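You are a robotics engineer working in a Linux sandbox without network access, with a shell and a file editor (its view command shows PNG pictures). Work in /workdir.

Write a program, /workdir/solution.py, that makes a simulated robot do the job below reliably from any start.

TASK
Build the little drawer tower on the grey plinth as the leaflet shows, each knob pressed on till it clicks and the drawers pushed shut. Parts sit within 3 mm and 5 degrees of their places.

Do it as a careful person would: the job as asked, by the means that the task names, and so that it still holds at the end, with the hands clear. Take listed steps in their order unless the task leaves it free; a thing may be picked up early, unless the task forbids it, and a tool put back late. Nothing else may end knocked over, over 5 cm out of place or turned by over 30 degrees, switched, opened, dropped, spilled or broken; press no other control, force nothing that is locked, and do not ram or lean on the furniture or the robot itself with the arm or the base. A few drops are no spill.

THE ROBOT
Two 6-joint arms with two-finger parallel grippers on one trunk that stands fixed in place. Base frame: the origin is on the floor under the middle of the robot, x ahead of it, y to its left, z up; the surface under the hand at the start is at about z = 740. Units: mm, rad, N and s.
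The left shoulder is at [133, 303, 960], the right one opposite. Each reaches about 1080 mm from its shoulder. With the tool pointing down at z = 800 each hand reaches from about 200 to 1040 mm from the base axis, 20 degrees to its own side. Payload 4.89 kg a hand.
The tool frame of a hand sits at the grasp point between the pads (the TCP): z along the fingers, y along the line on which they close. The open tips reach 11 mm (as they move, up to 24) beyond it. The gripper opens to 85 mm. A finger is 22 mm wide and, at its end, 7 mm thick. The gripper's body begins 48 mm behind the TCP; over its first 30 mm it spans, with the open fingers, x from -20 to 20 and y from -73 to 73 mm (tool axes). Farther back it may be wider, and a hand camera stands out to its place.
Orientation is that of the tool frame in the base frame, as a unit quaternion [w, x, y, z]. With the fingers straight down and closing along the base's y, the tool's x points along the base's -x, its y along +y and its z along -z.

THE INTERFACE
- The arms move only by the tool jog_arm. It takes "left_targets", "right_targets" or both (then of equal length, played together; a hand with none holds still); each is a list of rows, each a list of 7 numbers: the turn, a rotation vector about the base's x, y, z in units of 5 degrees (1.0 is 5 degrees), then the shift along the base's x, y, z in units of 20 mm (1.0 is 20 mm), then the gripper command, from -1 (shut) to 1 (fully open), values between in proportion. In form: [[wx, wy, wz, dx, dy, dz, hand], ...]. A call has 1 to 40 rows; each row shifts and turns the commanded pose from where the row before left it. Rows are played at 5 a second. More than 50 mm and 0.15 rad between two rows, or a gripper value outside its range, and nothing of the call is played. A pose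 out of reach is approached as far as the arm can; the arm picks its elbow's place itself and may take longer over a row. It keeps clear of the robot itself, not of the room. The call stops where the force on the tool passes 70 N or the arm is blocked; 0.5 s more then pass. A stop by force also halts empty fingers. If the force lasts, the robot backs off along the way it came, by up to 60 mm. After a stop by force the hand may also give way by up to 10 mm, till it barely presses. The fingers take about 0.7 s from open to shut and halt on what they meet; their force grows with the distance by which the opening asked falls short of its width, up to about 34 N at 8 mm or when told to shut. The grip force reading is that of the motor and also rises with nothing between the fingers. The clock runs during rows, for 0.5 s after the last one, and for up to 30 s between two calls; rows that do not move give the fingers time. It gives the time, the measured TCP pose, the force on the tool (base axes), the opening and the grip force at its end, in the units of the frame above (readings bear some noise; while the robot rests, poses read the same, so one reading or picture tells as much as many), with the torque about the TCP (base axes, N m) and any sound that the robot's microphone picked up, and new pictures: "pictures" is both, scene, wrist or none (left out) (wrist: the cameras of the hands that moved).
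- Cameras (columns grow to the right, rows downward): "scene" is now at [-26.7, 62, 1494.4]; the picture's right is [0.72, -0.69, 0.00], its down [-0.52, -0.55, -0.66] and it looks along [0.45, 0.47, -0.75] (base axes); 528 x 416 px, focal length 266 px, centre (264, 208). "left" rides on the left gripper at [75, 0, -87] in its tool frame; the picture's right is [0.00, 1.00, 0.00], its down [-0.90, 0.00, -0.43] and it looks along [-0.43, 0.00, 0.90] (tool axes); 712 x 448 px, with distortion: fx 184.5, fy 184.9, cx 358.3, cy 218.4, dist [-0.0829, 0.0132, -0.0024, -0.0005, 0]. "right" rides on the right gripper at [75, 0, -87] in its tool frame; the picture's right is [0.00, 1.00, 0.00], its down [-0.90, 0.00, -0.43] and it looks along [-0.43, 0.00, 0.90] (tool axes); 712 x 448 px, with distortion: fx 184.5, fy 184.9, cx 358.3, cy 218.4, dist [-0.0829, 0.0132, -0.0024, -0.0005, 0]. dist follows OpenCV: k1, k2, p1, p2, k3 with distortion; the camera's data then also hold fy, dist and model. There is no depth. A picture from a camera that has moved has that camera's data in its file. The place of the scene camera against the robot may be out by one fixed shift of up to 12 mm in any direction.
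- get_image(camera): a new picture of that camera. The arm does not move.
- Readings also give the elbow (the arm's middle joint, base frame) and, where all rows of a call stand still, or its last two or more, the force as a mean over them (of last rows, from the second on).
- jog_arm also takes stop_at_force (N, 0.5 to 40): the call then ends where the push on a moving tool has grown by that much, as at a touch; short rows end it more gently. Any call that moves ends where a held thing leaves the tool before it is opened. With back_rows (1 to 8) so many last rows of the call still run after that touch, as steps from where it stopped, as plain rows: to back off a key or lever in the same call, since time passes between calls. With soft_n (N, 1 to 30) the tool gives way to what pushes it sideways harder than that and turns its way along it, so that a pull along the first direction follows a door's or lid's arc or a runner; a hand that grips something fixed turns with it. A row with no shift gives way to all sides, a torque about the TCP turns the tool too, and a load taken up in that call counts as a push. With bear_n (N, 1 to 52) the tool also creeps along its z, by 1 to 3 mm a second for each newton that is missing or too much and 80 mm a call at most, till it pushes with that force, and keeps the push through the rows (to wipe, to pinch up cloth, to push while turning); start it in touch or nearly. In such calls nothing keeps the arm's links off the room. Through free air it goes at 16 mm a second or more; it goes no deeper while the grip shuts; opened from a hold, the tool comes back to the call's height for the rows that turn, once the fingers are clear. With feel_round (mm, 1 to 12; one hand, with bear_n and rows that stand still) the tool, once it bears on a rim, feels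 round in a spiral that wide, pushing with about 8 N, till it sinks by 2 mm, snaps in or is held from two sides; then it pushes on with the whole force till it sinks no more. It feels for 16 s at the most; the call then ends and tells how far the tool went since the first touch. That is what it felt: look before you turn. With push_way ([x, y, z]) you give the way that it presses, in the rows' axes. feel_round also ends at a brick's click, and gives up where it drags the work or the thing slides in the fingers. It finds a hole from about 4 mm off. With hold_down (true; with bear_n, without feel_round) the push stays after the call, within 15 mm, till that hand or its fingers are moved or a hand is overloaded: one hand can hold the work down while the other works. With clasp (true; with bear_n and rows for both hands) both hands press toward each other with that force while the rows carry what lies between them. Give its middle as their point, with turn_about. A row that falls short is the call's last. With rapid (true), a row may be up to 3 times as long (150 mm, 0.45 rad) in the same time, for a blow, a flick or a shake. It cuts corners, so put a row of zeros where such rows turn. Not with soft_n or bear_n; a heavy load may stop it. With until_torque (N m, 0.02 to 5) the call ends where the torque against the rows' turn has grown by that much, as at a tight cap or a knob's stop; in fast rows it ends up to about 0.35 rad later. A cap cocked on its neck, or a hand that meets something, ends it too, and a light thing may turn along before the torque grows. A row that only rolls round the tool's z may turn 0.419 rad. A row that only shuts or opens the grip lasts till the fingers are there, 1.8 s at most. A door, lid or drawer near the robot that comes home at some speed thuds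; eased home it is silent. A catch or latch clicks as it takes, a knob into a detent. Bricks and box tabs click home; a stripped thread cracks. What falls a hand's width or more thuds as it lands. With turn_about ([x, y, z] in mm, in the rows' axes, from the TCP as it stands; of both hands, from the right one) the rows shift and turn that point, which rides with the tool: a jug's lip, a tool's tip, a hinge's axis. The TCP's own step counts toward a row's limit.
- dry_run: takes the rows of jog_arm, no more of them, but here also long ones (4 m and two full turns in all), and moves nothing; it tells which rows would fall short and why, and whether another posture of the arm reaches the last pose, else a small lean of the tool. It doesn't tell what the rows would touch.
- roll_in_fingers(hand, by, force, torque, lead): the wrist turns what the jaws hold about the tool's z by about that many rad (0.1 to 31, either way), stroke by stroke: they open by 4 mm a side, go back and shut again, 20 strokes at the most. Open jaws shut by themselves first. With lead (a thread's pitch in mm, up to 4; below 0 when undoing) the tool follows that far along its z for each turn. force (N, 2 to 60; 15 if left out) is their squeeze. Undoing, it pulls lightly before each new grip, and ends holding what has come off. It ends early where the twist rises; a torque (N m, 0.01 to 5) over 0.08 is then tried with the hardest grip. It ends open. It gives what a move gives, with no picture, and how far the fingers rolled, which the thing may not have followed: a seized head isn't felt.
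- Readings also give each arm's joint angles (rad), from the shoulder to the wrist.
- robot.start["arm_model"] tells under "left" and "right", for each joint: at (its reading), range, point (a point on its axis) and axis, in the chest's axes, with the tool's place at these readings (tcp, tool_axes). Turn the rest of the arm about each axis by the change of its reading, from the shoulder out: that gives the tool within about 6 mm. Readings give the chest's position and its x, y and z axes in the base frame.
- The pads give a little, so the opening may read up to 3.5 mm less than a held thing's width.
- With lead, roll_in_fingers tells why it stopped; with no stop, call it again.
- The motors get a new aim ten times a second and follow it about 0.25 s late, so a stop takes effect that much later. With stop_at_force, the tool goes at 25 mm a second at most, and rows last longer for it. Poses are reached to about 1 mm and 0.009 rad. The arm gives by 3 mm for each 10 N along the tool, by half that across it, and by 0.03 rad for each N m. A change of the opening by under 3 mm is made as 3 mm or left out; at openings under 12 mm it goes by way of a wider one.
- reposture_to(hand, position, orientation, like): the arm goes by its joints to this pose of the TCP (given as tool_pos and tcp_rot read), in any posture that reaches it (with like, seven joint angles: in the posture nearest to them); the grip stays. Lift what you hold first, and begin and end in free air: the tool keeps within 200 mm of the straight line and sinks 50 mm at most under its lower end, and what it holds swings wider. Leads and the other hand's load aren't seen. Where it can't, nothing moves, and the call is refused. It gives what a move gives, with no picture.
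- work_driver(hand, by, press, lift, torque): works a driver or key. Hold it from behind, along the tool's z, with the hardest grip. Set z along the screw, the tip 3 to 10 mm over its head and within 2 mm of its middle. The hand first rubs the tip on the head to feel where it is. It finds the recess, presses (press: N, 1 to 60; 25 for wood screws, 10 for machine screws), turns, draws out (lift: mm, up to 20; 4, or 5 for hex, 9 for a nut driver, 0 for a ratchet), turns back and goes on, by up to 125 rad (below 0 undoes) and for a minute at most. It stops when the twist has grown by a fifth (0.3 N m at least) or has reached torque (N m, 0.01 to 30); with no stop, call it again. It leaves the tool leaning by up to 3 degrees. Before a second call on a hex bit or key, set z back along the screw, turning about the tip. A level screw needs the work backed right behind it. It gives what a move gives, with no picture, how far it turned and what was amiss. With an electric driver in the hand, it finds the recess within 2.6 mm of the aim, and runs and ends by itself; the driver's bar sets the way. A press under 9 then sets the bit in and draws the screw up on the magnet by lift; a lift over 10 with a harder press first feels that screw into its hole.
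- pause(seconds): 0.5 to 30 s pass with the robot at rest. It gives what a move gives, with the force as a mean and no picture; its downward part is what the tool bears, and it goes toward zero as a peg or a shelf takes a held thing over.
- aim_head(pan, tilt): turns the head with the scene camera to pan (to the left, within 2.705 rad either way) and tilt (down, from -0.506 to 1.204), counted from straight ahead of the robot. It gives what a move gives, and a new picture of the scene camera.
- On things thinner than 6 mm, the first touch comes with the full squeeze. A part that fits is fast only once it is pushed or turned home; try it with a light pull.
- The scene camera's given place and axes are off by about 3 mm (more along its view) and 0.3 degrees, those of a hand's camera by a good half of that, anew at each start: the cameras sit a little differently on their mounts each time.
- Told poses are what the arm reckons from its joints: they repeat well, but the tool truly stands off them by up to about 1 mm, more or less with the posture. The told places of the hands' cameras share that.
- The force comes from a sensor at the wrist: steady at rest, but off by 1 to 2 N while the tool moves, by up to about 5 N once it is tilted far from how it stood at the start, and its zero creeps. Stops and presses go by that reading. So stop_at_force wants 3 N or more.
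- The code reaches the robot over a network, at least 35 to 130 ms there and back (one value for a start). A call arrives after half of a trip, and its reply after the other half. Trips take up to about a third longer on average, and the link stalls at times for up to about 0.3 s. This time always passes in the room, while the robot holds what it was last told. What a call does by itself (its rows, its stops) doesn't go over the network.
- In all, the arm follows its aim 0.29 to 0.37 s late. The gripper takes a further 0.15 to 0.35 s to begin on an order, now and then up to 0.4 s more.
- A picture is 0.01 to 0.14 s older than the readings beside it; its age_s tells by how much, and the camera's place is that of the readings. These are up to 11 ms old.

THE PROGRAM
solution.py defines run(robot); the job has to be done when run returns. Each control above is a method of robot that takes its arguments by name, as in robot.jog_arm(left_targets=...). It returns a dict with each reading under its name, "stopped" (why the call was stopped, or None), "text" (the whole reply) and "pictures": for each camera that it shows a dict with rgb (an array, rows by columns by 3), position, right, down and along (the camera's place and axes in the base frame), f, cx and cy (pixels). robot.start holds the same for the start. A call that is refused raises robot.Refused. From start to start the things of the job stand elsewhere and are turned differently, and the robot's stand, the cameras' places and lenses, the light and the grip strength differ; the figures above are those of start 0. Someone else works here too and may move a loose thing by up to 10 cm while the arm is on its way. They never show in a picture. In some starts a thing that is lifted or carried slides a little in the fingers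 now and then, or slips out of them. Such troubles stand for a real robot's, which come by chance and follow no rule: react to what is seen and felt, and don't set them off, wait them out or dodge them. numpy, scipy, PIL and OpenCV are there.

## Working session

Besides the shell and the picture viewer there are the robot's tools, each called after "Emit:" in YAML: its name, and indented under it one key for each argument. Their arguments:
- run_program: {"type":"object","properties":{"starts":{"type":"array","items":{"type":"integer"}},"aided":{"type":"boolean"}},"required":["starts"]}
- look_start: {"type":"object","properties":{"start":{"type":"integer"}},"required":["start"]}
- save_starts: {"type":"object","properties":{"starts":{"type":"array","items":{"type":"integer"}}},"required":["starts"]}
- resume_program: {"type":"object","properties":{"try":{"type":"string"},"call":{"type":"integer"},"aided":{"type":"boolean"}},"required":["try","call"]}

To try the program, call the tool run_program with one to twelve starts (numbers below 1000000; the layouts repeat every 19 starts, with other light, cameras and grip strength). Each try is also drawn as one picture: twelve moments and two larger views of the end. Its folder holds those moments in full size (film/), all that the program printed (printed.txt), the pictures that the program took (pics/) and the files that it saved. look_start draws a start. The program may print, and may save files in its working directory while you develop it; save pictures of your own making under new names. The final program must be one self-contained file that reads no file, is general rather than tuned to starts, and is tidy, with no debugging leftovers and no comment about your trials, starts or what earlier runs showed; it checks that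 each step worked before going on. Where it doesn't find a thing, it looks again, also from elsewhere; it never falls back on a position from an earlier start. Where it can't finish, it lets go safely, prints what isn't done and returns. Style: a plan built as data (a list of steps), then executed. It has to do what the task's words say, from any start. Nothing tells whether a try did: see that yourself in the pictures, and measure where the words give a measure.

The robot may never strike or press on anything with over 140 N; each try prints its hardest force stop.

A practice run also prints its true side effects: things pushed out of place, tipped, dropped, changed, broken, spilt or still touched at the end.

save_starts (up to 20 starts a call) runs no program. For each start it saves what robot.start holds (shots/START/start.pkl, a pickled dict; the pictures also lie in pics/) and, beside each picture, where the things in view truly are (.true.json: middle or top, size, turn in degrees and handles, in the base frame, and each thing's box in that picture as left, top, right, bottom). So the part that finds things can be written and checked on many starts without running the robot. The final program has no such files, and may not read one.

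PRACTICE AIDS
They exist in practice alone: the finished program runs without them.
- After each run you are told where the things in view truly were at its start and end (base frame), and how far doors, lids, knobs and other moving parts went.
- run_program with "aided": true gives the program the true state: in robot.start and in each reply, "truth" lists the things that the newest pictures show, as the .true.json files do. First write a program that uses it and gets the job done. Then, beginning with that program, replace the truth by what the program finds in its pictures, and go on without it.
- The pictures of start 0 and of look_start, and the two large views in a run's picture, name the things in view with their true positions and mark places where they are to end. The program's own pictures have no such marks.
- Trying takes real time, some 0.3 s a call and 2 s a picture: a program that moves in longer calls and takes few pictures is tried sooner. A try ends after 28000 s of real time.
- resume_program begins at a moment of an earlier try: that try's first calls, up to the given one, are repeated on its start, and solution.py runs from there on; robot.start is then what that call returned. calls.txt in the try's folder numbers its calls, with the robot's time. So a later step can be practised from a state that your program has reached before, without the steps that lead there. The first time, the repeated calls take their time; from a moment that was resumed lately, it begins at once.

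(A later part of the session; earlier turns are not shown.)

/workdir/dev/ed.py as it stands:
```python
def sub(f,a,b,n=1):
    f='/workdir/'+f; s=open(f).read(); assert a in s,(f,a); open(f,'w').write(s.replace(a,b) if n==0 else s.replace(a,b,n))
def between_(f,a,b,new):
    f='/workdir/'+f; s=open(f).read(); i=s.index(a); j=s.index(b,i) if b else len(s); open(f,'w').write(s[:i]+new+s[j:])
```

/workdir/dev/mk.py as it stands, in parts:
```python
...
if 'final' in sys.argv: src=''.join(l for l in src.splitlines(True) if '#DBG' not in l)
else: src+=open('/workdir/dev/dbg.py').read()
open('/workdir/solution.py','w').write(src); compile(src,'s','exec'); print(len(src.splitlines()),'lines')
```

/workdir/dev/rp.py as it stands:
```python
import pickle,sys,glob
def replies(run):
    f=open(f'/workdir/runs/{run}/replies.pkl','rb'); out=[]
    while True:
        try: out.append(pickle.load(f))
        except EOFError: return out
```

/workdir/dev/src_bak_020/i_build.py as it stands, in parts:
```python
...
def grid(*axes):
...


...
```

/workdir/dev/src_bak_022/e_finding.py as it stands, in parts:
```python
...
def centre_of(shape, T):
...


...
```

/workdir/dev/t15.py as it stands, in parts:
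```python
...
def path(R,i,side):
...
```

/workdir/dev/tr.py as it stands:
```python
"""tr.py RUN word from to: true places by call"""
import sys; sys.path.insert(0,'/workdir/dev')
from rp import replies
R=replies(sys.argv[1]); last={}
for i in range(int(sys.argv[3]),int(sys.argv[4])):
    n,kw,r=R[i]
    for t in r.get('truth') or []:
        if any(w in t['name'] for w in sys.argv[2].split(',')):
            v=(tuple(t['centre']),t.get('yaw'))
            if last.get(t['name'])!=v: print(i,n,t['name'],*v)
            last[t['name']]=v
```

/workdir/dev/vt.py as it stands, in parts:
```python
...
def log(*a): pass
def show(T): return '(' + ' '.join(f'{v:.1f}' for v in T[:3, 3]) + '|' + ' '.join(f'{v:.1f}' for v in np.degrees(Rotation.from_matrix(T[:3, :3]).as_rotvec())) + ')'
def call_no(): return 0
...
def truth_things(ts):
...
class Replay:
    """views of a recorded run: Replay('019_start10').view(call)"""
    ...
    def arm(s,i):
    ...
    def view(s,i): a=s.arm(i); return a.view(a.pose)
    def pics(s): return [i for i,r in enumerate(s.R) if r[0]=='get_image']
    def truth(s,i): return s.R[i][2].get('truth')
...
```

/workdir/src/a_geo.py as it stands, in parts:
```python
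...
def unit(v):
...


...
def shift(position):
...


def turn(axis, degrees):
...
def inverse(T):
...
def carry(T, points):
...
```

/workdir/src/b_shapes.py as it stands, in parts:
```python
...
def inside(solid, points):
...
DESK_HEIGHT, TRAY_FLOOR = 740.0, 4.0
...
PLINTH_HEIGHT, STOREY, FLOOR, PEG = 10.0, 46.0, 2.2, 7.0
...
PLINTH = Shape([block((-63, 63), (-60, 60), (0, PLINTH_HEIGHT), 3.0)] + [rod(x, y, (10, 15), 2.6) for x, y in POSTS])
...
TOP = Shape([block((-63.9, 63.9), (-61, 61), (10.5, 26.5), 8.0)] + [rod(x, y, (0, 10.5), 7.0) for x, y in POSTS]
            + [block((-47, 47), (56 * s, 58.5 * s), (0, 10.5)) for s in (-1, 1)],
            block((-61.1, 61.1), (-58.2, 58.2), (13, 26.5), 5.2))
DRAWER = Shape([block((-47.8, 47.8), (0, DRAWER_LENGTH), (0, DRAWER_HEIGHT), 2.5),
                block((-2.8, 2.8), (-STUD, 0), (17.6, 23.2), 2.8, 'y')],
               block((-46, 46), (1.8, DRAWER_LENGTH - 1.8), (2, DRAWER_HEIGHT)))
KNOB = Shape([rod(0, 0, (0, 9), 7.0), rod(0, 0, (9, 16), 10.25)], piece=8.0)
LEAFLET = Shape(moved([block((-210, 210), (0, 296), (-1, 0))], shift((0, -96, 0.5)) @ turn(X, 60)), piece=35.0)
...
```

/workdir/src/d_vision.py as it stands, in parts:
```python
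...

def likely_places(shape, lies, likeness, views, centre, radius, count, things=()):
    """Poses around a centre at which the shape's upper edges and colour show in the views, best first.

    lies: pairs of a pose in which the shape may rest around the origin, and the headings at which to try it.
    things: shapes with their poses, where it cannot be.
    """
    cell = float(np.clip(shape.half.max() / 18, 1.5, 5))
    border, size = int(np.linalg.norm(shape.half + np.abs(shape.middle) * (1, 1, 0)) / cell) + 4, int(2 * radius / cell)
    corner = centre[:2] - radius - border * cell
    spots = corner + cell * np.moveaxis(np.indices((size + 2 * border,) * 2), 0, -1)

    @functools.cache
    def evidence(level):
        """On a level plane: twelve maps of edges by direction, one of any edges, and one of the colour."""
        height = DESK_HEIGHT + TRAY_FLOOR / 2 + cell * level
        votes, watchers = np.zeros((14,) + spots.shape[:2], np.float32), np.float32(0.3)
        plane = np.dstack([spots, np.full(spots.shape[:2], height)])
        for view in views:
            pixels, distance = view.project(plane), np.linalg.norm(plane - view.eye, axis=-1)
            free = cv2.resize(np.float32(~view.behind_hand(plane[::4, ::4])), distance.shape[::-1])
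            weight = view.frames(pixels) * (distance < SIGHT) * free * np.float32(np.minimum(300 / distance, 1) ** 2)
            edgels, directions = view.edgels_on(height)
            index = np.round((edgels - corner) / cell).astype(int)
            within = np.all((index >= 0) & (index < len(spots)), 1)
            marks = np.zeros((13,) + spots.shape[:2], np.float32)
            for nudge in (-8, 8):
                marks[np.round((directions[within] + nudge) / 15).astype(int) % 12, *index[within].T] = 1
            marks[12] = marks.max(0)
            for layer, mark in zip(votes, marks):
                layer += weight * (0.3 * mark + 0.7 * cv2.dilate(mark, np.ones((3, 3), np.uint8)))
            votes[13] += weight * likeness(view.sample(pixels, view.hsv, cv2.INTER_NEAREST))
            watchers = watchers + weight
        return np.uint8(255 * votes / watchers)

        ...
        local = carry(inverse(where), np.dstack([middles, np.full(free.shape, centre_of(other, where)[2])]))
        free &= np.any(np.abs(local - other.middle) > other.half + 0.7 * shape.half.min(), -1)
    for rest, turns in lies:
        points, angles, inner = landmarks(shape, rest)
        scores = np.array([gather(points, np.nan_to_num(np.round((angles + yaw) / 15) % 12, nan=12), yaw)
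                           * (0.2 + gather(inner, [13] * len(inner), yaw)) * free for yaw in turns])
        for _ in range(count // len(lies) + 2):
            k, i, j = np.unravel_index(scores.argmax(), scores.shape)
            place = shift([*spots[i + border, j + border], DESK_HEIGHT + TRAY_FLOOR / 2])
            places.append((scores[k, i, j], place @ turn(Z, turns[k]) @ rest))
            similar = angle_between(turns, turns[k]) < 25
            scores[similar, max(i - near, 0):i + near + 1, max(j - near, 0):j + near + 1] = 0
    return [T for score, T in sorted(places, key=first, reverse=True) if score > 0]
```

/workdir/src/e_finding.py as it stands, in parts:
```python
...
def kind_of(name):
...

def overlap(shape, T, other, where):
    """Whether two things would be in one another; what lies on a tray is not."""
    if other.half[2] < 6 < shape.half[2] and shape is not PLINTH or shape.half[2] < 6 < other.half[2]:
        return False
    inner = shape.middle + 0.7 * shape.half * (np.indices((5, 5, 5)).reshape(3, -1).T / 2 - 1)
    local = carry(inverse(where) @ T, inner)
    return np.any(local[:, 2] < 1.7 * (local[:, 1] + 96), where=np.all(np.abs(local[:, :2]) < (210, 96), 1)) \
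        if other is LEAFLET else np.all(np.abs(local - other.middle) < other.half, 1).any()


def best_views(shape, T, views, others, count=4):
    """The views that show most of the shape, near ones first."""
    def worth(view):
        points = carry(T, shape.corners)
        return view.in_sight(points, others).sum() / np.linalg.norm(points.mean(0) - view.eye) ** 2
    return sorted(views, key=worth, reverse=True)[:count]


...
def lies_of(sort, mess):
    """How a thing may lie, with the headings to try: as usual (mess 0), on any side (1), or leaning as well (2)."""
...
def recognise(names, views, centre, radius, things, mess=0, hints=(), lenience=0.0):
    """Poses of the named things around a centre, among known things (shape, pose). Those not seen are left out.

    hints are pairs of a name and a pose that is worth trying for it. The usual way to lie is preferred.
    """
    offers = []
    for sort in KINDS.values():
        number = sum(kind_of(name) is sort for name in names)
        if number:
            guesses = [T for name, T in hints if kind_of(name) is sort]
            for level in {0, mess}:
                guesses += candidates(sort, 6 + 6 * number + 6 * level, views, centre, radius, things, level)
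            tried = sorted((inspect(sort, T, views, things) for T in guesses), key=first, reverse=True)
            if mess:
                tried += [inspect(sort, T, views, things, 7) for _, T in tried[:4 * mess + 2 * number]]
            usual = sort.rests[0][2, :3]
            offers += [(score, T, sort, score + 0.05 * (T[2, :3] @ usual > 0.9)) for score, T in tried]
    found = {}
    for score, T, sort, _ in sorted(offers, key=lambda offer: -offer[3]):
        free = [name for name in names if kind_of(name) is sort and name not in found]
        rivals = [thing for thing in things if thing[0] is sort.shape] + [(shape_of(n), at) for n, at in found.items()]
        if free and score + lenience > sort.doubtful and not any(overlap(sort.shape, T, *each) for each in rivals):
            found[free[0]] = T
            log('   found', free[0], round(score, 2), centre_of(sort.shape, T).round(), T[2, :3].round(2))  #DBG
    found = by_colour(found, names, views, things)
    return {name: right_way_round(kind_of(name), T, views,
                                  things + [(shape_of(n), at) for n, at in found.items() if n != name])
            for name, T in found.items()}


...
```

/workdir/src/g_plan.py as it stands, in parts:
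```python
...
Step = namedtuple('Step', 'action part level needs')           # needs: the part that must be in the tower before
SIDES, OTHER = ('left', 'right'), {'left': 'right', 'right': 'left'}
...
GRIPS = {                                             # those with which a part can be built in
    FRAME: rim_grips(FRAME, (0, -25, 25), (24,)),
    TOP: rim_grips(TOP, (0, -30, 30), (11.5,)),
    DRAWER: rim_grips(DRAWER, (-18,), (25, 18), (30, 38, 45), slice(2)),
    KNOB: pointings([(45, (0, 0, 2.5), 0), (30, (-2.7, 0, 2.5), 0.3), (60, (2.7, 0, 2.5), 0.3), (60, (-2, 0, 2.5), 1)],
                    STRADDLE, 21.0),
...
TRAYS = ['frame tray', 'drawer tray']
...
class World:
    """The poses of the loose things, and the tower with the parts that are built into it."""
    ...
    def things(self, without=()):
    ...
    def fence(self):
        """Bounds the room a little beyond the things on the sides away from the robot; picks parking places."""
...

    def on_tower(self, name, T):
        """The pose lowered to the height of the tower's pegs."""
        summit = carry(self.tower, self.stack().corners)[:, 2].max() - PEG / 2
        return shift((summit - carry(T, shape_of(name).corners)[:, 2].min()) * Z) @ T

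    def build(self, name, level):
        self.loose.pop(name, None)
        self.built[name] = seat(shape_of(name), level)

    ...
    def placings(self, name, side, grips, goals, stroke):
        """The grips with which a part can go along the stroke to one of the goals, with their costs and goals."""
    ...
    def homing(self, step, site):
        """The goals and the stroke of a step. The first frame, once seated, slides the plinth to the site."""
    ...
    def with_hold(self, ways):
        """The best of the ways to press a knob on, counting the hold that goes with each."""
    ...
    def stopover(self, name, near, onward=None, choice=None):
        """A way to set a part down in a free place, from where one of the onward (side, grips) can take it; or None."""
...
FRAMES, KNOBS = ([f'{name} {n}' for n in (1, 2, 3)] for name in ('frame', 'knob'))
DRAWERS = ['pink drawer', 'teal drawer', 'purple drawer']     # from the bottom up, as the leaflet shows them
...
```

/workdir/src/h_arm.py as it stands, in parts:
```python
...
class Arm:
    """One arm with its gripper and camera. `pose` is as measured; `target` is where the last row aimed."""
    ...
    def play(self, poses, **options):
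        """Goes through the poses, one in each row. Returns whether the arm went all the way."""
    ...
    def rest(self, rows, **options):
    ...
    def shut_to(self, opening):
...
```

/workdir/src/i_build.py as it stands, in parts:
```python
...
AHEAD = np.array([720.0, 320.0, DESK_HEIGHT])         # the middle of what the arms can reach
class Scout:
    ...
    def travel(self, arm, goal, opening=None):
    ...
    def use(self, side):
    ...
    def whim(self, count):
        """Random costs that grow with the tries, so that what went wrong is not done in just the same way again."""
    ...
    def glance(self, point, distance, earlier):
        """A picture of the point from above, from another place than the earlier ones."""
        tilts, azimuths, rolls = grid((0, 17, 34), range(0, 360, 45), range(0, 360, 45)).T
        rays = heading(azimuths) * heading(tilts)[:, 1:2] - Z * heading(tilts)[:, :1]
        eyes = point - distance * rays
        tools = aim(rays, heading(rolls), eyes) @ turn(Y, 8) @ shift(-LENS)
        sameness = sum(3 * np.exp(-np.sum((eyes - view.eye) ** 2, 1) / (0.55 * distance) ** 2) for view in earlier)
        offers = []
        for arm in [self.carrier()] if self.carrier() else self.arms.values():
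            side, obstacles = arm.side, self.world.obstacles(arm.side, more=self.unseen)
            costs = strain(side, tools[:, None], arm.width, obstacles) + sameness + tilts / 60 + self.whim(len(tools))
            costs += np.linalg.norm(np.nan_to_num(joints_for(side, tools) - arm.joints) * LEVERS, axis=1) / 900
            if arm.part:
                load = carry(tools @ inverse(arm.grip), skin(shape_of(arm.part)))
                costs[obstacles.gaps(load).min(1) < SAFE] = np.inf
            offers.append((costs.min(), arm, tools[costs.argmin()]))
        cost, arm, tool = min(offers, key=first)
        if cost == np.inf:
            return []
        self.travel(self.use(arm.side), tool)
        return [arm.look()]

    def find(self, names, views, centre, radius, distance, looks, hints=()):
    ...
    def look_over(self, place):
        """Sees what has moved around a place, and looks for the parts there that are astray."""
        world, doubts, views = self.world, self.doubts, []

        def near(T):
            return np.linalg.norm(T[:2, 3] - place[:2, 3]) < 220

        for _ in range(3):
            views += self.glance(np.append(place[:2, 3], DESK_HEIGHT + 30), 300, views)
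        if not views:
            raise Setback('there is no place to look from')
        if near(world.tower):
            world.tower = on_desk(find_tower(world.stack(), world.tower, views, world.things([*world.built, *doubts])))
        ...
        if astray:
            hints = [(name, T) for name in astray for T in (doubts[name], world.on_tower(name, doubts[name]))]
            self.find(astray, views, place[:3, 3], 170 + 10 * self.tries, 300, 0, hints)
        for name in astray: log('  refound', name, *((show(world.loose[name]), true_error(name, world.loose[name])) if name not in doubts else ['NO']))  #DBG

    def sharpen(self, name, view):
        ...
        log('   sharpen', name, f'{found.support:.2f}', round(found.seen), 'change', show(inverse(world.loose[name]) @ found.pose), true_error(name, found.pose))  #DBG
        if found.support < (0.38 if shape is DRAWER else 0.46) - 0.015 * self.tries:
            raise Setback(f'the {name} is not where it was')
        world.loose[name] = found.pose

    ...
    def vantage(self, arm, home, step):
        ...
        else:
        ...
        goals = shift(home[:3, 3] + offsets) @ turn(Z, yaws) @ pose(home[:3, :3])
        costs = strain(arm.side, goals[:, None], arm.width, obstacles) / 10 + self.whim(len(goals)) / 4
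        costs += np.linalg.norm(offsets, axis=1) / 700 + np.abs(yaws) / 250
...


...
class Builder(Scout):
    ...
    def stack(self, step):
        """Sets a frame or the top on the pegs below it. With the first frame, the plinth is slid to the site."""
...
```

View /workdir/pics/a.png

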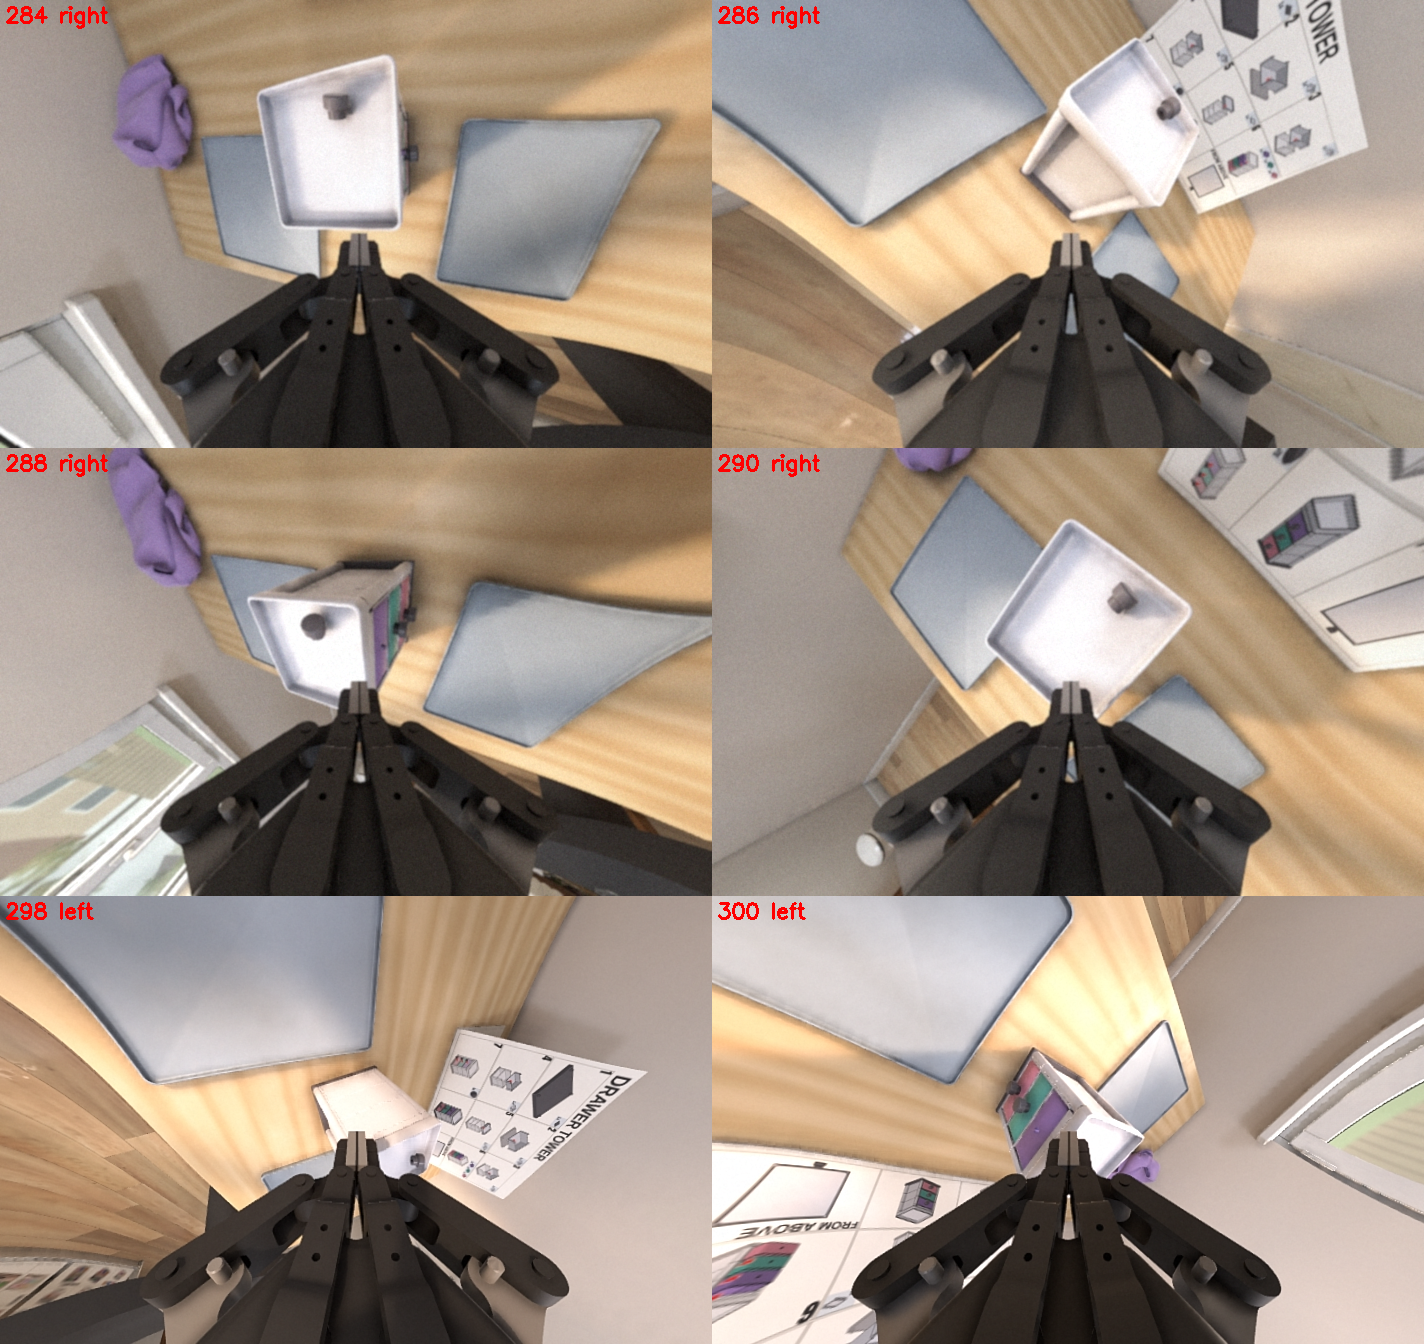

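```bash
cd /workdir; sed -n 134,150p runs/027_start75/log.txt | cut -c1-170; echo; sed -n 86,100p runs/027_start57/log.txt | cut -c1-170; echo; sed -n 86,104p runs/027_start69/log.txt | cut -c1-170; echo; sed -n 82,93p runs/027_start66/log.txt | cut -c1-170; echo; sed -n 220,230p runs/027_start70/log.txt | cut -c1-170; echo; sed -n 235,243p runs/027_start61/log.txt | cut -c1-170; grep -h -B1 "SETBACK.*tower is not" runs/027_start74/log.txt | cut -c1-150
```

```text
   width 2.8 at (0.0 0.4 -0.6|-0.0 -0.2 0.0)
   in hand pink drawer 0.63 [0.64, 0.66, 0.64] 47 off (-0.0 0.1 -0.7|0.3 -0.0 0.0) w 2.8
   in hand pink drawer 0.64 [0.66, 0.66, 0.66] 47 off (0.0 0.0 -0.7|0.3 -0.0 0.0) w 2.8
   vantage -0.31 [110.  55.  90. -20.] # 160
SETBACK 160 there is no free way for the right hand
   vantage -0.28 [110.  55.  90. -20.] # 160
SETBACK 160 there is no free way for the right hand
   vantage -0.31 [110.  55.  90. -20.] # 160
SETBACK 160 there is no free way for the right hand
   vantage -0.31 [110.  55.  90. -20.] # 160
SETBACK 160 there is no free way for the right hand
   vantage -0.23 [-55.   0.  45.  20.] # 160
   in hand pink drawer 0.57 [0.58, 0.61, 0.58] 47 off (0.1 -0.2 -0.3|0.1 -0.1 0.1) w 2.8
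   tower 0.69 0.69 58 change (-1.3 0.6 0.1|-0.1 0.1 0.3)  [true off [ 1.1 -1.2 -0.9] yaw 0.2]
   in hand pink drawer 0.58 [0.6, 0.66, 0.61] 47 off (0.1 -0.2 -0.4|0.2 -0.0 0.1) w 2.8
   ready (0.2 10.2 0.4|0.1 -0.0 0.0)
   in hand pink drawer 0.55 [0.6, 0.64, 0.6] 46 off (0.1 -0.1 -0.4|0.1 -0.0 0.1) w 2.8

   seated (0.3 -0.1 -0.4|-0.1 0.1 -0.1) [0.4 0.5 0.7]
   tower 0.41 0.42 43 change (-1.7 2.4 -0.6|-0.1 -0.0 0.1)  [true off [-2.5  2.4 -0.5] yaw -0.1]
   check frame 3 0.62 93 (1.6 -2.5 0.6|-0.0 0.1 -0.3)
   colour 0.96
   vantage -0.35 [0. 0. 0. 0.] # 103
   tower 0.52 0.51 35 change (0.1 -0.0 -0.0|0.0 -0.0 -0.0)  [true off [-2.4  2.4 -0.5] yaw -0.1]
   check frame 3 0.63 93 (1.7 -2.5 0.8|-0.1 0.1 -0.3)
   colour 0.97
SETBACK 105 the frame 3 is not in its place
   find tower 0.27 0.27 (2.2 -2.7 0.8|0.5 -1.2 0.1) (2.1 -2.9 0.7|-0.0 -1.1 -0.1)
   still there? pink drawer 0.4 (1.5 -1.1 0.4|-0.8 0.7 1.8)
   still there? teal drawer 0.48 (-0.5 0.0 -0.1|0.0 0.7 0.1)
   found frame 3 0.62 [539. 546. 869.] [-0. -0.  1.]
   found frame 3 0.63 [539. 546. 869.] [-0. -0.  1.]
   found pink drawer 0.57 [465. 392. 805.] [ 0.02 -1.    0.01]

  take top left 1.71 grip (-42.1 59.6 41.5|0.0 150.0 0.0) # 87
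   sharpen top 0.78 67 change (0.0 0.2 0.9|-0.1 0.3 0.0) [true off [0.8 0.1 0.5] yaw 179.4]
   width 2.9 at (-0.0 0.3 -0.5|0.2 0.1 -0.1)
   in hand top 0.62 [0.62, 0.67, 0.62] 57 off (-0.3 0.0 -0.3|0.1 0.0 -0.0) w 2.9
   in hand top 0.66 [0.66, 0.69, 0.66] 57 off (-0.0 0.0 -0.5|0.1 0.1 -0.0) w 2.9
   vantage -0.49 [55.  0.  0. 20.] # 95
   in hand top 0.46 [0.49, 0.49, 0.49] 57 off (-0.1 0.0 -0.7|0.1 -0.1 -0.1) w 2.9
   tower 0.60 0.61 99 change (-2.0 -2.0 1.4|-0.0 0.1 0.0)  [true off [-1.   0.5  0.5] yaw -1.1]
   in hand top 0.31 [0.31, 0.33, 0.31] 57 off (0.1 0.0 -0.4|-0.0 0.0 0.1) w 2.9
SETBACK 99 the top does not lie right in the fingers
  stopover ('left', np.float64(0.7), '(947.0 296.5 744.0|0.0 0.0 -40.0)')
   in hand top 0.46 [0.47, 0.47, 0.47] 57 off (-0.0 0.0 -0.6|0.0 0.1 0.0) w 2.9
      #103 stopped in row 12 (left hand): force's l | 
  take top left 0.09 grip (-62.5 0.0 39.2|127.3 -127.3 0.0) # 105
   sharpen top 0.76 78 change (-0.2 0.1 0.1|-0.1 -0.1 -0.1) [true off [-0.2 -0.2  0.3] yaw 179.7]
   width 2.9 at (0.5 0.4 -0.2|0.1 0.1 -0.1)
   in hand top 0.66 [0.66, 0.67, 0.66] 69 off (-0.0 -0.2 -0.0|-0.1 0.0 -0.1) w 2.9
   in hand top 0.64 [0.65, 0.67, 0.64] 69 off (-0.0 -0.1 -0.3|-0.1 0.0 -0.2) w 2.9
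   vantage -0.29 [ 0. 55.  0. 20.] # 113

   colour 0.98
STEP stack top 3 frame 2 # 85
  take top left 0.04 grip (0.0 -59.6 39.2|180.0 0.0 0.0) # 85
   sharpen top 0.81 73 change (0.0 0.6 -0.8|0.2 -0.4 -0.0) [true off [-0.9  0.2 -0.3] yaw 179.6]
   width 0.0 at (-0.3 -0.5 -0.1|-0.1 0.2 0.0)
SETBACK 92 the fingers did not get hold of the top
   found top 0.7 [576. 790. 757.] [ 0. -0.  1.]
  refound top (575.8 790.2 743.8|-0.2 -0.2 90.1) [true off [-1.3  1.2  0.1] yaw -179.9]
  take top left 0.05 grip (0.0 -59.6 39.2|180.0 0.0 0.0) # 98
   sharpen top 0.81 74 change (-0.7 -0.2 -0.5|0.4 -0.2 0.4) [true off [-1.   0.5 -0.4] yaw -179.5]
   width 2.8 at (-0.3 -0.1 0.2|-0.1 -0.0 0.0)
   in hand top 0.69 [0.69, 0.69, 0.69] 67 off (-0.3 -0.1 0.3|0.0 -0.0 -0.0) w 2.8

   colour 0.98
STEP press on knob 3 2 purple drawer # 258
  take knob 3 left 4.13 grip (-9.4 0.0 27.5|166.3 0.0 68.9) # 260
   sharpen knob 3 0.78 7 change (-0.6 -0.8 0.2|-0.2 0.0 -0.0) [true off [-0.  -0.6 -0. ] yaw -48.0]
   width 0.0 at (0.1 0.0 0.4|0.1 0.2 -0.0)
SETBACK 267 the fingers did not get hold of the knob 3
   found knob 3 0.62 [613. -61. 752.] [-0.03  0.04  1.  ]
  refound knob 3 (612.4 -60.7 744.2|2.1 1.8 0.2) [true off [-1.4 -0.   0.2] yaw -16.8]
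  take knob 3 left 4.08 grip (-9.4 0.0 27.5|166.3 0.0 68.9) # 273
   sharpen knob 3 0.74 7 change (1.0 -0.8 -0.1|-2.1 -1.8 -0.0) [true off [-0.6 -0.5  0. ] yaw -16.8]
   width 20.9 at (0.5 0.4 -0.1|-0.3 -0.1 0.2)

STEP press on knob 1 0 pink drawer # 232
  take knob 1 left 4.42 grip (-9.4 0.0 27.5|166.3 0.0 68.9) # 232
   sharpen knob 1 0.19 7 change (0.3 1.9 0.2|0.2 0.1 0.0) [true off [-0.9  7.8 -0. ] yaw -100.9]
SETBACK 234 the knob 1 is not where it was
   still there? knob 2 0.61 (1.6 -7.1 0.0|0.1 -0.1 -0.0)
   still there? knob 3 0.46 (0.5 -5.9 2.1|0.2 0.0 -0.0)
   found knob 1 0.63 [447. 218. 752.] [ 0.03 -0.02  1.  ]
  refound knob 1 (446.9 218.0 743.7|-1.1 -1.7 0.1) [true off [ 0.6 -0.8 -0.3] yaw -100.9]
  take knob 1 left 4.58 grip (-9.4 0.0 27.5|166.3 0.0 68.9) # 240
   tower 0.40 0.39 230 change (1.3 0.4 -0.6|0.2 -0.2 -0.2)  [true off [ 1.5  2.  -0.4] yaw -0.7]
SETBACK 247 the tower is not where it was
--
   tower 0.37 0.37 223 change (-1.7 -0.2 -0.2|-0.1 0.3 0.4)  [true off [-0.2  0.7  0.1] yaw -0.4]
SETBACK 281 the tower is not where it was
```

```bash
cd /workdir; python - <<'E'
import re,glob,numpy as np
for word in ('knob','frame','top','drawer'):
    t,f=[],[]
    for p in glob.glob('/workdir/runs/02[367]_*/log.txt'):
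        for l in open(p):
            m=re.match(r'   sharpen (.*?) (0\.\d+) (\d+) change.*true off \[(.*)\] yaw',l)
            if m and word in m[1]: (t if np.linalg.norm(np.array(m[4].split(),float))<4 else f).append(float(m[2]))
    print(word,len(t),np.sort(t)[:6],np.median(t),'false',np.sort(f))
print(np.sort([float(m[1]) for p in glob.glob('/workdir/runs/027_*/log.txt') for m in re.finditer(r'found knob \d (\S+)',open(p).read())]))
E
```

```text
knob 68 [0.48 0.56 0.56 0.58 0.58 0.6 ] 0.735 false [0.1  0.19 0.2  0.41]
frame 71 [0.55 0.6  0.61 0.61 0.62 0.64] 0.75 false [0.25 0.29 0.3 ]
top 26 [0.48 0.55 0.55 0.57 0.58 0.62] 0.76 false []
drawer 76 [0.38 0.4  0.48 0.5  0.54 0.54] 0.61 false []Traceback (most recent call last):
  File "<stdin>", line 9, in <module>
ValueError: could not convert string to float: 'NO'
```

```bash
cd /workdir; python dev/tr.py 027_start61 "drawer tray" 0 329; grep -n "^STEP\|  take\|SETBACK" runs/027_start61/log.txt | cut -c1-120 | sed -n 1,32p; cat > dev/t36.py <<'E'
"""how far the trays, leaflet and cloth moved in aided runs"""
import sys,glob,os,numpy as np
sys.path.insert(0,'/workdir/dev')
from rp import replies
for run in sorted(glob.glob(f'/workdir/runs/{sys.argv[1]}')):
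    R=replies(os.path.basename(run)); seen={}
    for i,(n,kw,r) in enumerate(R):
        for t in r.get('truth') or []:
            if not any(w in t['name'] for w in ('little','knob','tower','plinth')): seen.setdefault(t['name'],[]).append((i,*t['centre'],t.get('yaw',0)))
    o=[]
    for k,v in seen.items():
        v=np.array(v); d=np.abs(v[:,1:]-v[0,1:]).max(1)
        if d.max()>1: o.append(f"{k} {(v[-1,1:]-v[0,1:]).tolist()} from call {int(v[np.argmax(d>1)-1,0])}-{int(v[np.argmax(d>1),0])}")
    print(run[-11:],o)
E
python dev/t36.py '02[367]_*'
```

```text
0 start drawer tray (499.0, 303.0, 745.0) -78.0
172 jog_arm drawer tray (502.0, 297.0, 745.0) -78.0
180 jog_arm drawer tray (502.0, 296.0, 745.0) -78.0
300 jog_arm drawer tray (500.0, 302.0, 745.0) -78.0
302 jog_arm drawer tray (502.0, 294.0, 745.0) -78.0
34:STEP stack frame 3 0 plinth # 29
36:  take frame 3 left 0.12 grip (-50.2 0.4 45.9|127.3 127.3 0.0) # 29
51:STEP stack frame 2 1 frame 3 # 49
52:  take frame 2 left 0.1 grip (-6.3 57.5 47.9|178.5 0.0 23.5) # 49
67:STEP stack frame 1 2 frame 2 # 67
68:  take frame 1 left 0.09 grip (50.2 6.6 47.9|119.3 119.3 -15.7) # 67
84:STEP stack top 3 frame 1 # 85
85:  take top left 0.07 grip (-62.5 0.0 39.2|127.3 -127.3 0.0) # 85
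100:STEP slide in teal drawer 1 top # 103
101:  take teal drawer left 1.14 grip (-46.9 20.9 47.7|-100.8 100.8 41.8) # 103
116:SETBACK 121 the teal drawer did not go into its place
131:STEP push shut teal drawer 1 teal drawer # 134
137:SETBACK 139 the teal drawer is not shut
143:STEP slide in pink drawer 0 top # 144
144:  take pink drawer left 1.33 grip (46.9 20.9 47.7|-100.8 100.8 41.8) # 144
162:SETBACK 163 the pink drawer did not go into its place
174:SETBACK 173 the pink drawer did not go into its place
182:SETBACK 181 the pink drawer did not go into its place
204:STEP push shut pink drawer 0 pink drawer # 200
210:STEP slide in purple drawer 2 top # 205
211:  take purple drawer left 1.13 grip (46.9 20.9 47.7|-100.8 100.8 41.8) # 205
229:STEP push shut purple drawer 2 purple drawer # 227
235:STEP press on knob 1 0 pink drawer # 232
236:  take knob 1 left 4.42 grip (-9.4 0.0 27.5|166.3 0.0 68.9) # 232
238:SETBACK 234 the knob 1 is not where it was
243:  take knob 1 left 4.58 grip (-9.4 0.0 27.5|166.3 0.0 68.9) # 240
262:STEP press on knob 2 1 teal drawer # 266
263:  take knob 2 left 4.39 grip (-9.4 0.0 27.5|166.3 0.0 68.9) # 268
282:STEP press on knob 3 2 purple drawer # 293
283:  take knob 3 left 3.96 grip (-9.4 0.0 27.5|166.3 0.0 68.9) # 295
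302:STEP push shut teal drawer 1 teal drawer # 320
306:STEP push shut pink drawer 0 pink drawer # 324
023_start38 []
023_start42 []
023_start43 []
023_start45 []
023_start46 []
023_start47 []
023_start52 []
023_start54 []
026_start39 ['drawer tray [0.0, -8.0, 0.0, -1.0] from call 237-238']
026_start40 []
026_start41 []
026_start44 []
026_start49 []
026_start53 []
026_start54 []
026_start65 []
027_start57 []
027_start61 ['drawer tray [3.0, -9.0, 0.0, 0.0] from call 171-172']
027_start66 []
027_start67 []
027_start69 ['frame tray [3.0, -7.0, 0.0, -2.0] from call 391-392']
027_start70 []
027_start74 []
027_start75 []
```

```bash
cd /workdir; sed -n 150,203p runs/027_start61/log.txt | cut -c1-150; sed -n 282,300p runs/027_start61/log.txt | cut -c1-150; OMP_NUM_THREADS=1 python - <<'E'
import sys; sys.path.insert(0,'/workdir/dev')
from rp import replies
import numpy as np
for run,rng in (('027_start61',[*range(168,175),*range(298,304)]),('026_start39',range(235,240))):
    R=replies(run)
    for i in rng:
        n,kw,r=R[i]
        if n=='jog_arm':
            s='left' if 'left_targets' in kw else 'right'
            print(run,i,s,len(kw[s+'_targets']),r[s+'_tool_pos'],r[s+'_contact_force'],r['stopped'] and r['stopped'][:50])
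E
```

```text
   in hand pink drawer 0.61 [0.42, 0.41, 0.61] 28 off (0.0 0.0 0.0|-0.0 -0.0 -0.0) w 3.1
   vantage -0.43 [-110.   55.   45.   20.] # 153
   SLID 0.44 0.54 (-9.7 0.0 13.5|0.0 -0.2 -0.0)
   in hand pink drawer 0.54 [0.45, 0.51, 0.54] 26 off (0.0 0.0 0.0|-0.0 -0.0 0.0) w 2.8
   tower 0.61 0.61 173 change (-0.5 -0.1 0.2|-0.1 0.1 -0.1)  [true off [ 1.5 -0.7  0.4] yaw 179.6]
   SLID 0.50 0.56 (0.8 -0.2 -1.1|-0.9 -0.3 -0.4)
   in hand pink drawer 0.56 [0.55, 0.56, 0.55] 26 off (-0.0 0.0 0.0|-0.0 -0.0 0.0) w 2.8
   ready (-0.2 9.5 0.5|-0.3 0.4 0.0)
   in hand pink drawer 0.62 [0.62, 0.62, 0.62] 26 off (-0.0 -0.3 0.0|-0.0 -0.0 0.0) w 2.8
   tower 0.41 0.43 42 change (-0.1 1.5 -1.1|-0.0 -0.1 0.6)  [true off [ 2.5 -1.8 -0.7] yaw -179.8]
      #162 stopped in row 5 (left hand): force's li | 
   in 41.2 (0.3 -95.7 2.1|-0.5 0.1 0.2) [ 0.3  0.3 -1.6]
SETBACK 163 the pink drawer did not go into its place
   vantage -0.45 [-110.  110.   45.   20.] # 163
   SLID 0.47 0.57 (1.1 0.0 -0.1|-0.0 -1.1 0.0)
   in hand pink drawer 0.57 [0.57, 0.61, 0.58] 31 off (-0.0 0.0 0.0|0.0 -0.0 0.0) w 2.8
   tower 0.55 0.55 180 change (0.1 5.9 0.4|-0.0 0.1 -0.2)  [true off [ 1.  -1.4  0.8] yaw -179.6]
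   SLID 0.41 0.62 (2.0 0.0 -6.6|0.0 0.5 0.0)
   in hand pink drawer 0.62 [0.62, 0.54, 0.63] 27 off (0.0 -0.0 -0.0|-0.0 0.0 -0.0) w 2.8
   ready (0.1 9.2 -0.2|-0.1 0.0 0.4)
   in hand pink drawer 0.66 [0.67, 0.67, 0.67] 26 off (-0.0 -0.4 0.0|0.0 0.0 0.0) w 3.1
   tower 0.43 0.46 43 change (0.1 -0.1 -0.7|-0.0 -0.1 -1.3)  [true off [ 0.9 -1.4  0.1] yaw 179.1]
      #172 stopped in row 9 (left hand): force's li | 
   in 25.7 (-1.2 -78.9 3.4|-0.1 0.0 0.4) [ 0.5  1.4 -1.5]
SETBACK 173 the pink drawer did not go into its place
   vantage -0.38 [ 0.  0. 90.  0.] # 173
   in hand pink drawer 0.63 [0.63, 0.65, 0.63] 26 off (0.0 0.3 0.1|-0.0 -0.0 -0.0) w 2.8
   tower 0.51 0.55 76 change (-1.3 9.7 -1.8|0.1 -0.2 0.2) (-0.4 12.4 -2.9|0.1 -0.1 0.1) [true off [ 2.9 -2.4 -1. ] yaw -179.4]
   SLID 0.42 0.59 (1.8 -0.0 -4.2|0.0 -0.5 -0.0)
   in hand pink drawer 0.59 [0.59, 0.57, 0.61] 27 off (-0.0 -0.0 0.0|0.0 0.0 -0.0) w 2.8
   ready (-0.5 10.0 -0.3|-0.1 0.1 0.2)
      #180 stopped in row 8 (left hand): force's li | 
SETBACK 181 the pink drawer did not go into its place
   SLID 0.44 0.51 (1.2 0.0 -3.4|-0.0 -0.0 0.0)
   in hand pink drawer 0.51 [0.51, 0.54, 0.51] 27 off (-0.0 0.0 0.0|-0.0 0.0 0.0) w 2.8
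   SLID 0.61 0.70 (3.7 -0.0 -5.3|0.1 -7.2 -0.0)
   in hand pink drawer 0.70 [0.67, 0.62, 0.7] 36 off (-0.0 -0.0 0.0|0.0 -0.0 0.0) w 2.8
   in hand pink drawer 0.66 [0.66, 0.66, 0.66] 36 off (0.0 0.0 0.0|0.0 -0.0 -0.0) w 2.8
   find tower 0.48 0.48 (0.0 -2.6 0.8|-0.0 0.3 -0.5) (0.1 -2.6 0.8|-0.0 0.2 -0.5)
   still there? purple drawer 0.51 (6.0 0.6 1.8|0.8 1.8 1.3)
   vantage -0.45 [-110.   55.   45.   20.] # 187
   in hand pink drawer 0.51 [0.51, 0.59, 0.51] 36 off (0.1 0.8 -0.2|0.1 -0.1 0.0) w 2.8
   tower 0.59 0.59 163 change (0.6 0.9 0.8|0.2 0.0 0.1)  [true off [ 1.4 -1.4  0.3] yaw -179.7]
   in hand pink drawer 0.58 [0.58, 0.65, 0.58] 36 off (0.1 0.2 -0.0|0.1 -0.1 -0.0) w 2.8
   ready (0.2 10.1 -0.2|0.1 0.2 0.1)
   in hand pink drawer 0.68 [0.68, 0.7, 0.68] 36 off (0.1 -0.4 0.4|-0.1 -0.1 -0.0) w 2.8
   tower 0.48 0.51 32 change (-0.8 -0.5 -1.0|-0.1 -0.0 -0.2)  [true off [ 1.7 -0.5 -0.7] yaw -179.9]
   in 1.1 (-0.7 -54.3 1.4|-0.4 -0.3 -0.1) [ 0.4  0.6 -1.4]
   SLID 0.55 0.62 (-2.6 0.0 4.2|0.0 6.6 -0.0)
   in hand pink drawer 0.62 [0.62, 0.65, 0.63] 27 off (0.0 0.0 0.0|-0.0 -0.0 0.0) w 2.8
   tower 0.49 0.51 39 change (0.3 -1.2 -0.3|-0.1 -0.1 0.3)  [true off [ 0.4 -0.6 -0. ] yaw -179.4]
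   tower 0.53 0.54 80 change (0.2 0.4 0.0|0.0 -0.0 -1.0)  [true off [ 0.5 -1.   0. ] yaw 179.5]
   check pink drawer 0.72 32 (1.4 0.7 0.5|-1.4 0.1 0.3)
   colour 0.83
STEP press on knob 3 2 purple drawer # 293
  take knob 3 left 3.96 grip (-9.4 0.0 27.5|166.3 0.0 68.9) # 295
   sharpen knob 3 0.58 7 change (1.4 -1.9 -0.8|-0.1 -0.5 -0.0) [true off [ 0.5 -0.4  1.9] yaw -82.1]
   width 20.7 at (0.5 -1.4 -0.8|0.4 -0.1 -0.4)
   in hand knob 3 0.72 [0.74, 0.74, 0.74] 4 off (0.9 -0.0 0.1|-0.0 -0.0 0.0) w 20.7
   in hand knob 3 0.91 [0.93, 0.92, 0.93] 4 off (0.9 -0.0 0.1|-0.0 -0.0 0.0) w 20.7
   vantage -0.78 [  0. 110.  90.   0.] # 303
   in hand knob 3 0.71 [0.71, 0.72, 0.73] 4 off (0.9 -0.0 0.1|0.0 -0.0 0.0) w 20.7
   tower 0.45 0.44 221 change (-3.2 -4.1 -0.3|-0.2 0.2 -2.4)  [true off [ 0.8 -0.3 -0.3] yaw -179.9]
      #309 stopped in row 9 (right hand): force's l | 
   hold (0.5 0.5 -0.7|0.3 -1.6 -0.4) [-3.3 -6.6 33.1]
   in hand knob 3 0.66 [0.68, 0.68, 0.67] 4 off (0.5 -0.0 0.1|-0.0 -0.0 0.0) w 20.7
   tower 0.66 0.66 145 change (0.1 0.7 0.5|0.3 -0.2 -0.1)  [true off [ 1.2 -1.8  0.2] yaw 180.0]
   check purple drawer 0.94 8 (-0.0 -0.1 0.3|-0.1 0.1 -0.0)
   ready (0.4 -0.2 11.0|-0.2 -0.0 0.3)
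      #315 stopped in row 12 (left hand): force's l | heard: snap
   pressed (-0.8 -0.4 2.5|-0.3 -0.3 -0.1) [ 0.   2.1 -0.2] True
   tower 0.62 0.62 168 change (-0.4 -0.1 -0.3|-0.2 -0.0 0.1)  [true off [ 0.5 -0.6 -0.1] yaw -179.9]
   check knob 3 0.47 7 (0.1 0.6 0.5|0.1 -0.0 0.0)
027_start61 168 left 2 [336.1, 615.4, 810.2] [-0.6, 0.4, -1.0] None
027_start61 169 left 2 [339.2, 611.2, 810.2] [0.0, -0.1, -0.8] None
027_start61 170 left 9 [348.9, 599.3, 810.0] [-1.6, 1.5, -1.2] None
027_start61 172 left 14 [365.9, 578.4, 810.7] [0.5, 1.4, -1.5] stopped in row 9 (left hand): the force on the too
027_start61 173 left 7 [329.1, 624.3, 812.4] [0.2, -0.3, -1.4] None
027_start61 174 left 5 [332.8, 618.2, 898.7] [0.0, 0.5, -1.0] None
027_start61 298 left 5 [575.7, 210.0, 798.1] [-0.5, 0.1, -0.7] None
027_start61 299 left 8 [550.2, 209.9, 773.4] [-1.2, -0.1, 0.1] None
027_start61 300 left 5 [551.0, 208.2, 774.3] [0.0, -4.5, 1.7] None
027_start61 302 left 4 [550.5, 209.3, 843.7] [-0.6, 0.3, -0.2] None
026_start39 236 left 5 [526.1, -161.7, 792.5] [-0.1, 2.5, -2.7] None
026_start39 237 left 7 [503.4, -171.1, 768.3] [-0.2, 2.6, -2.6] None
026_start39 238 left 5 [504.9, -170.1, 773.2] [1.1, 6.5, 9.6] None
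```

```bash
cd /workdir/dev; python - <<'E'
from ed import *
B,G,V,F='src/i_build.py','src/g_plan.py','src/d_vision.py','src/e_finding.py'
sub(V,"""def likely_places(shape, lies, likeness, views, centre, radius, count, things=()):""",
"""def likely_places(shape, lies, likeness, views, centre, radius, count, things=(), floor=DESK_HEIGHT + TRAY_FLOOR / 2):""")
sub(V,"""    things: shapes with their poses, where it cannot be.
""","""    things: shapes with their poses, where it cannot be. floor: the height of what it lies on.
""")
sub(V,"height = DESK_HEIGHT + TRAY_FLOOR / 2 + cell * level","height = floor + cell * level")
sub(V,"DESK_HEIGHT + TRAY_FLOOR / 2])\n            places","floor])\n            places")
between_(F,"def overlap(","def best_views",'''def overlap(shape, T, other, where):
    """Whether two things would be in one another; what lies on a tray or in the top is not."""
    if other.half[2] < 6 < shape.half[2] and shape is not PLINTH or shape.half[2] < 6 < other.half[2]:
        return False
    local = carry(inverse(where) @ T, shape.middle + 0.7 * shape.half * grid(*[np.linspace(-1, 1, 5)] * 3))
    if other is LEAFLET:
        return np.any(local[:, 2] < 1.7 * (local[:, 1] + 96), where=np.all(np.abs(local[:, :2]) < (210, 96), 1))
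    within = np.all(np.abs(local - other.middle) < other.half, 1)
    return np.any(within & ~inside(other.hollow, local) if other is TOP and shape is not TOP else within)


''')
sub(F,"""    hints are pairs of a name and a pose that is worth trying for it. The usual way to lie is preferred.
""","""    hints are pairs of a name and a pose that is worth trying for it. The usual way to lie is preferred.
    Lenience does not go for knobs: the corner of a tray looks too much like one.
""")
sub(F,"""        if free and score + lenience > sort.doubtful and not any(overlap(sort.shape, T, *each) for each in rivals):
""","""        needed = sort.doubtful - lenience * (sort.shape is not KNOB)
        if free and score > needed and not any(overlap(sort.shape, T, *each) for each in rivals):
""")
between_(G,"    def on_tower(","    def build(",'''    def perches(self, name, T, views):
        """Poses at which a part that fell from this pose may have come to lie on the tower."""
        sort, summit = kind_of(name), carry(self.tower, self.stack().corners)[:, 2].max()
        floor = summit - (2 * TOP.hollow.half[2] if sort.shape is KNOB else PEG / 2)
        lowered = shift((floor - carry(T, sort.shape.corners)[:, 2].min()) * Z) @ T
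        lies = lies_of(sort, 2)
        return [lowered, *likely_places(sort.shape, lies, sort.likeness, views, self.tower[:3, 3], 70, 12, (), floor)[:12]]

''')
sub(B,"""            hints = [(name, T) for name in astray for T in (doubts[name], world.on_tower(name, doubts[name]))]
""","""            hints = [(name, T) for name in astray for T in (doubts[name], *world.perches(name, doubts[name], views))]
""")
sub(B,"""        if cost == np.inf:
            return []
        self.travel(self.use(arm.side), tool)
""","""        if cost == np.inf:
            inward = (AHEAD - point) * (1, 1, 0)
            return self.glance(point + 80 * unit(inward), distance, earlier) if np.linalg.norm(inward) > 80 else []
        self.travel(self.use(arm.side), tool)
""")
sub(B,'''"""A picture of the point from above, from another place than the earlier ones."""''','''"""A picture of the point from above, or from as near to that as can be, unlike the earlier ones."""''')
sub(B,"self.whim(len(goals)) / 4","self.whim(len(goals)) / 2")
sub(B,"""        if found.support < (0.38 if shape is DRAWER else 0.46) - 0.015 * self.tries:
""","""        if found.support < (0.38 if shape is DRAWER else 0.46) - 0.015 * self.tries * (shape is not KNOB):
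""")
E
cat > drop.py <<'E'

# ---- development only: opens the fingers while carrying, to practise the recovery
_go, _VICTIMS, _RNG = Arm.go, [], []
def _dropping_go(self, poses):
    if not _RNG:
        _RNG.append(np.random.default_rng(int(self.robot.start['pictures']['left']['rgb'].sum()) % 100000))
        _VICTIMS.extend([_RNG[0].choice(FRAMES + ['top']), *_RNG[0].choice(DRAWERS, 1), *_RNG[0].choice(KNOBS, 2, False)])
    if self.part in _VICTIMS and _RNG[0].random() < len(poses) / 45:
        k = _RNG[0].integers(1, len(poses) + 1); _VICTIMS.remove(self.part)
        self.play(poses[:k])
        part, self.part = self.part, None
        log('DROP', part, show(self.held), 'tower', show(inverse(self.world.tower) @ self.held), '#', call_no())
        self.shut_to(self.width + 20); self.shut_to(0.0); self.part = part
        self.rest(1)
        return _go(self, poses[min(k, len(poses) - 1):])
    return _go(self, poses)
Arm.go = _dropping_go
E
cd ..; sed -i "s|^else: src+=open('/workdir/dev/dbg.py').read()|else: src+=open('/workdir/dev/dbg.py').read()\nif 'drop' in sys.argv: src+=open('/workdir/dev/drop.py').read()|" dev/mk.py
cat > dev/t37.py <<'E'
exec(open('/workdir/dev/vt.py').read())
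def log(*a): print(*a)
r=Replay('027_start69'); ps=[p for p in r.pics() if p>282][:3]; views=[r.view(p) for p in ps]
w=World(); w.loose={k:v for k,v in truth_things(r.truth(0)).items() if k in TRAYS+['leaflet']}
w.tower=shift((873,101,740))@turn(Z,-40); w.built['plinth']=np.eye(4)
for l,n in enumerate(FRAMES+['top']): w.build(n,l)
for l,n in enumerate(DRAWERS): w.build(n,l)
for l,n in enumerate(KNOBS[:2]): w.build(n,l)
T=shift((862,92,950))@turn(X,90)
t=time.time(); hints=[('knob 3',x) for x in w.perches('knob 3',T,views)]
print([centre_of(KNOB,x).round() for _,x in hints][:5])
f=recognise(['knob 3'],views,T[:3,3],180,w.things(),1,hints); print({k:show(v) for k,v in f.items()},time.time()-t)
w.loose.update(f); w.fence()
step=Step('press on','knob 3',2,'purple drawer'); goals,stroke=w.homing(step,w.tower)
ways=w.with_hold(w.ways('knob 3',goals,stroke)); print(len(ways),[(x.side,x.cost) for x in ways])
onward=[(side,w.placings('knob 3',side,GRIPS[KNOB],goals,stroke)[0]) for side in SIDES]
x=w.stopover('knob 3',w.tower[:3,3],onward); print(x and (x.side,x.cost,show(x.goal)))
E
OMP_NUM_THREADS=1 python dev/t37.py
```

```text
[array([862.,  84., 911.]), array([887.,  31., 911.]), array([941., 104., 911.]), array([936., 115., 911.]), array([827.,  49., 911.])]
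{} 3.3391215801239014
4 [('right', np.float64(3.306793313004578)), ('right', np.float64(3.5164963936479925)), ('left', np.float64(3.9130012666023837)), ('left', np.float64(6.117222931383343))]Traceback (most recent call last):
  File "/workdir/dev/t37.py", line 17, in <module>
    x=w.stopover('knob 3',w.tower[:3,3],onward); print(x and (x.side,x.cost,show(x.goal)))
  File "/workdir/src/g_plan.py", line 322, in stopover
    choice = [(side, some(grips, np.isfinite(self.picks(name, side, grips)[0])))
                                             ~~~~~~~~~~^^^^^^^^^^^^^^^^^^^
  File "/workdir/src/g_plan.py", line 243, in picks
    origins = alike(name, self.loose[name])
                          ~~~~~~~~~~^^^^^^
KeyError: 'knob 3'
```

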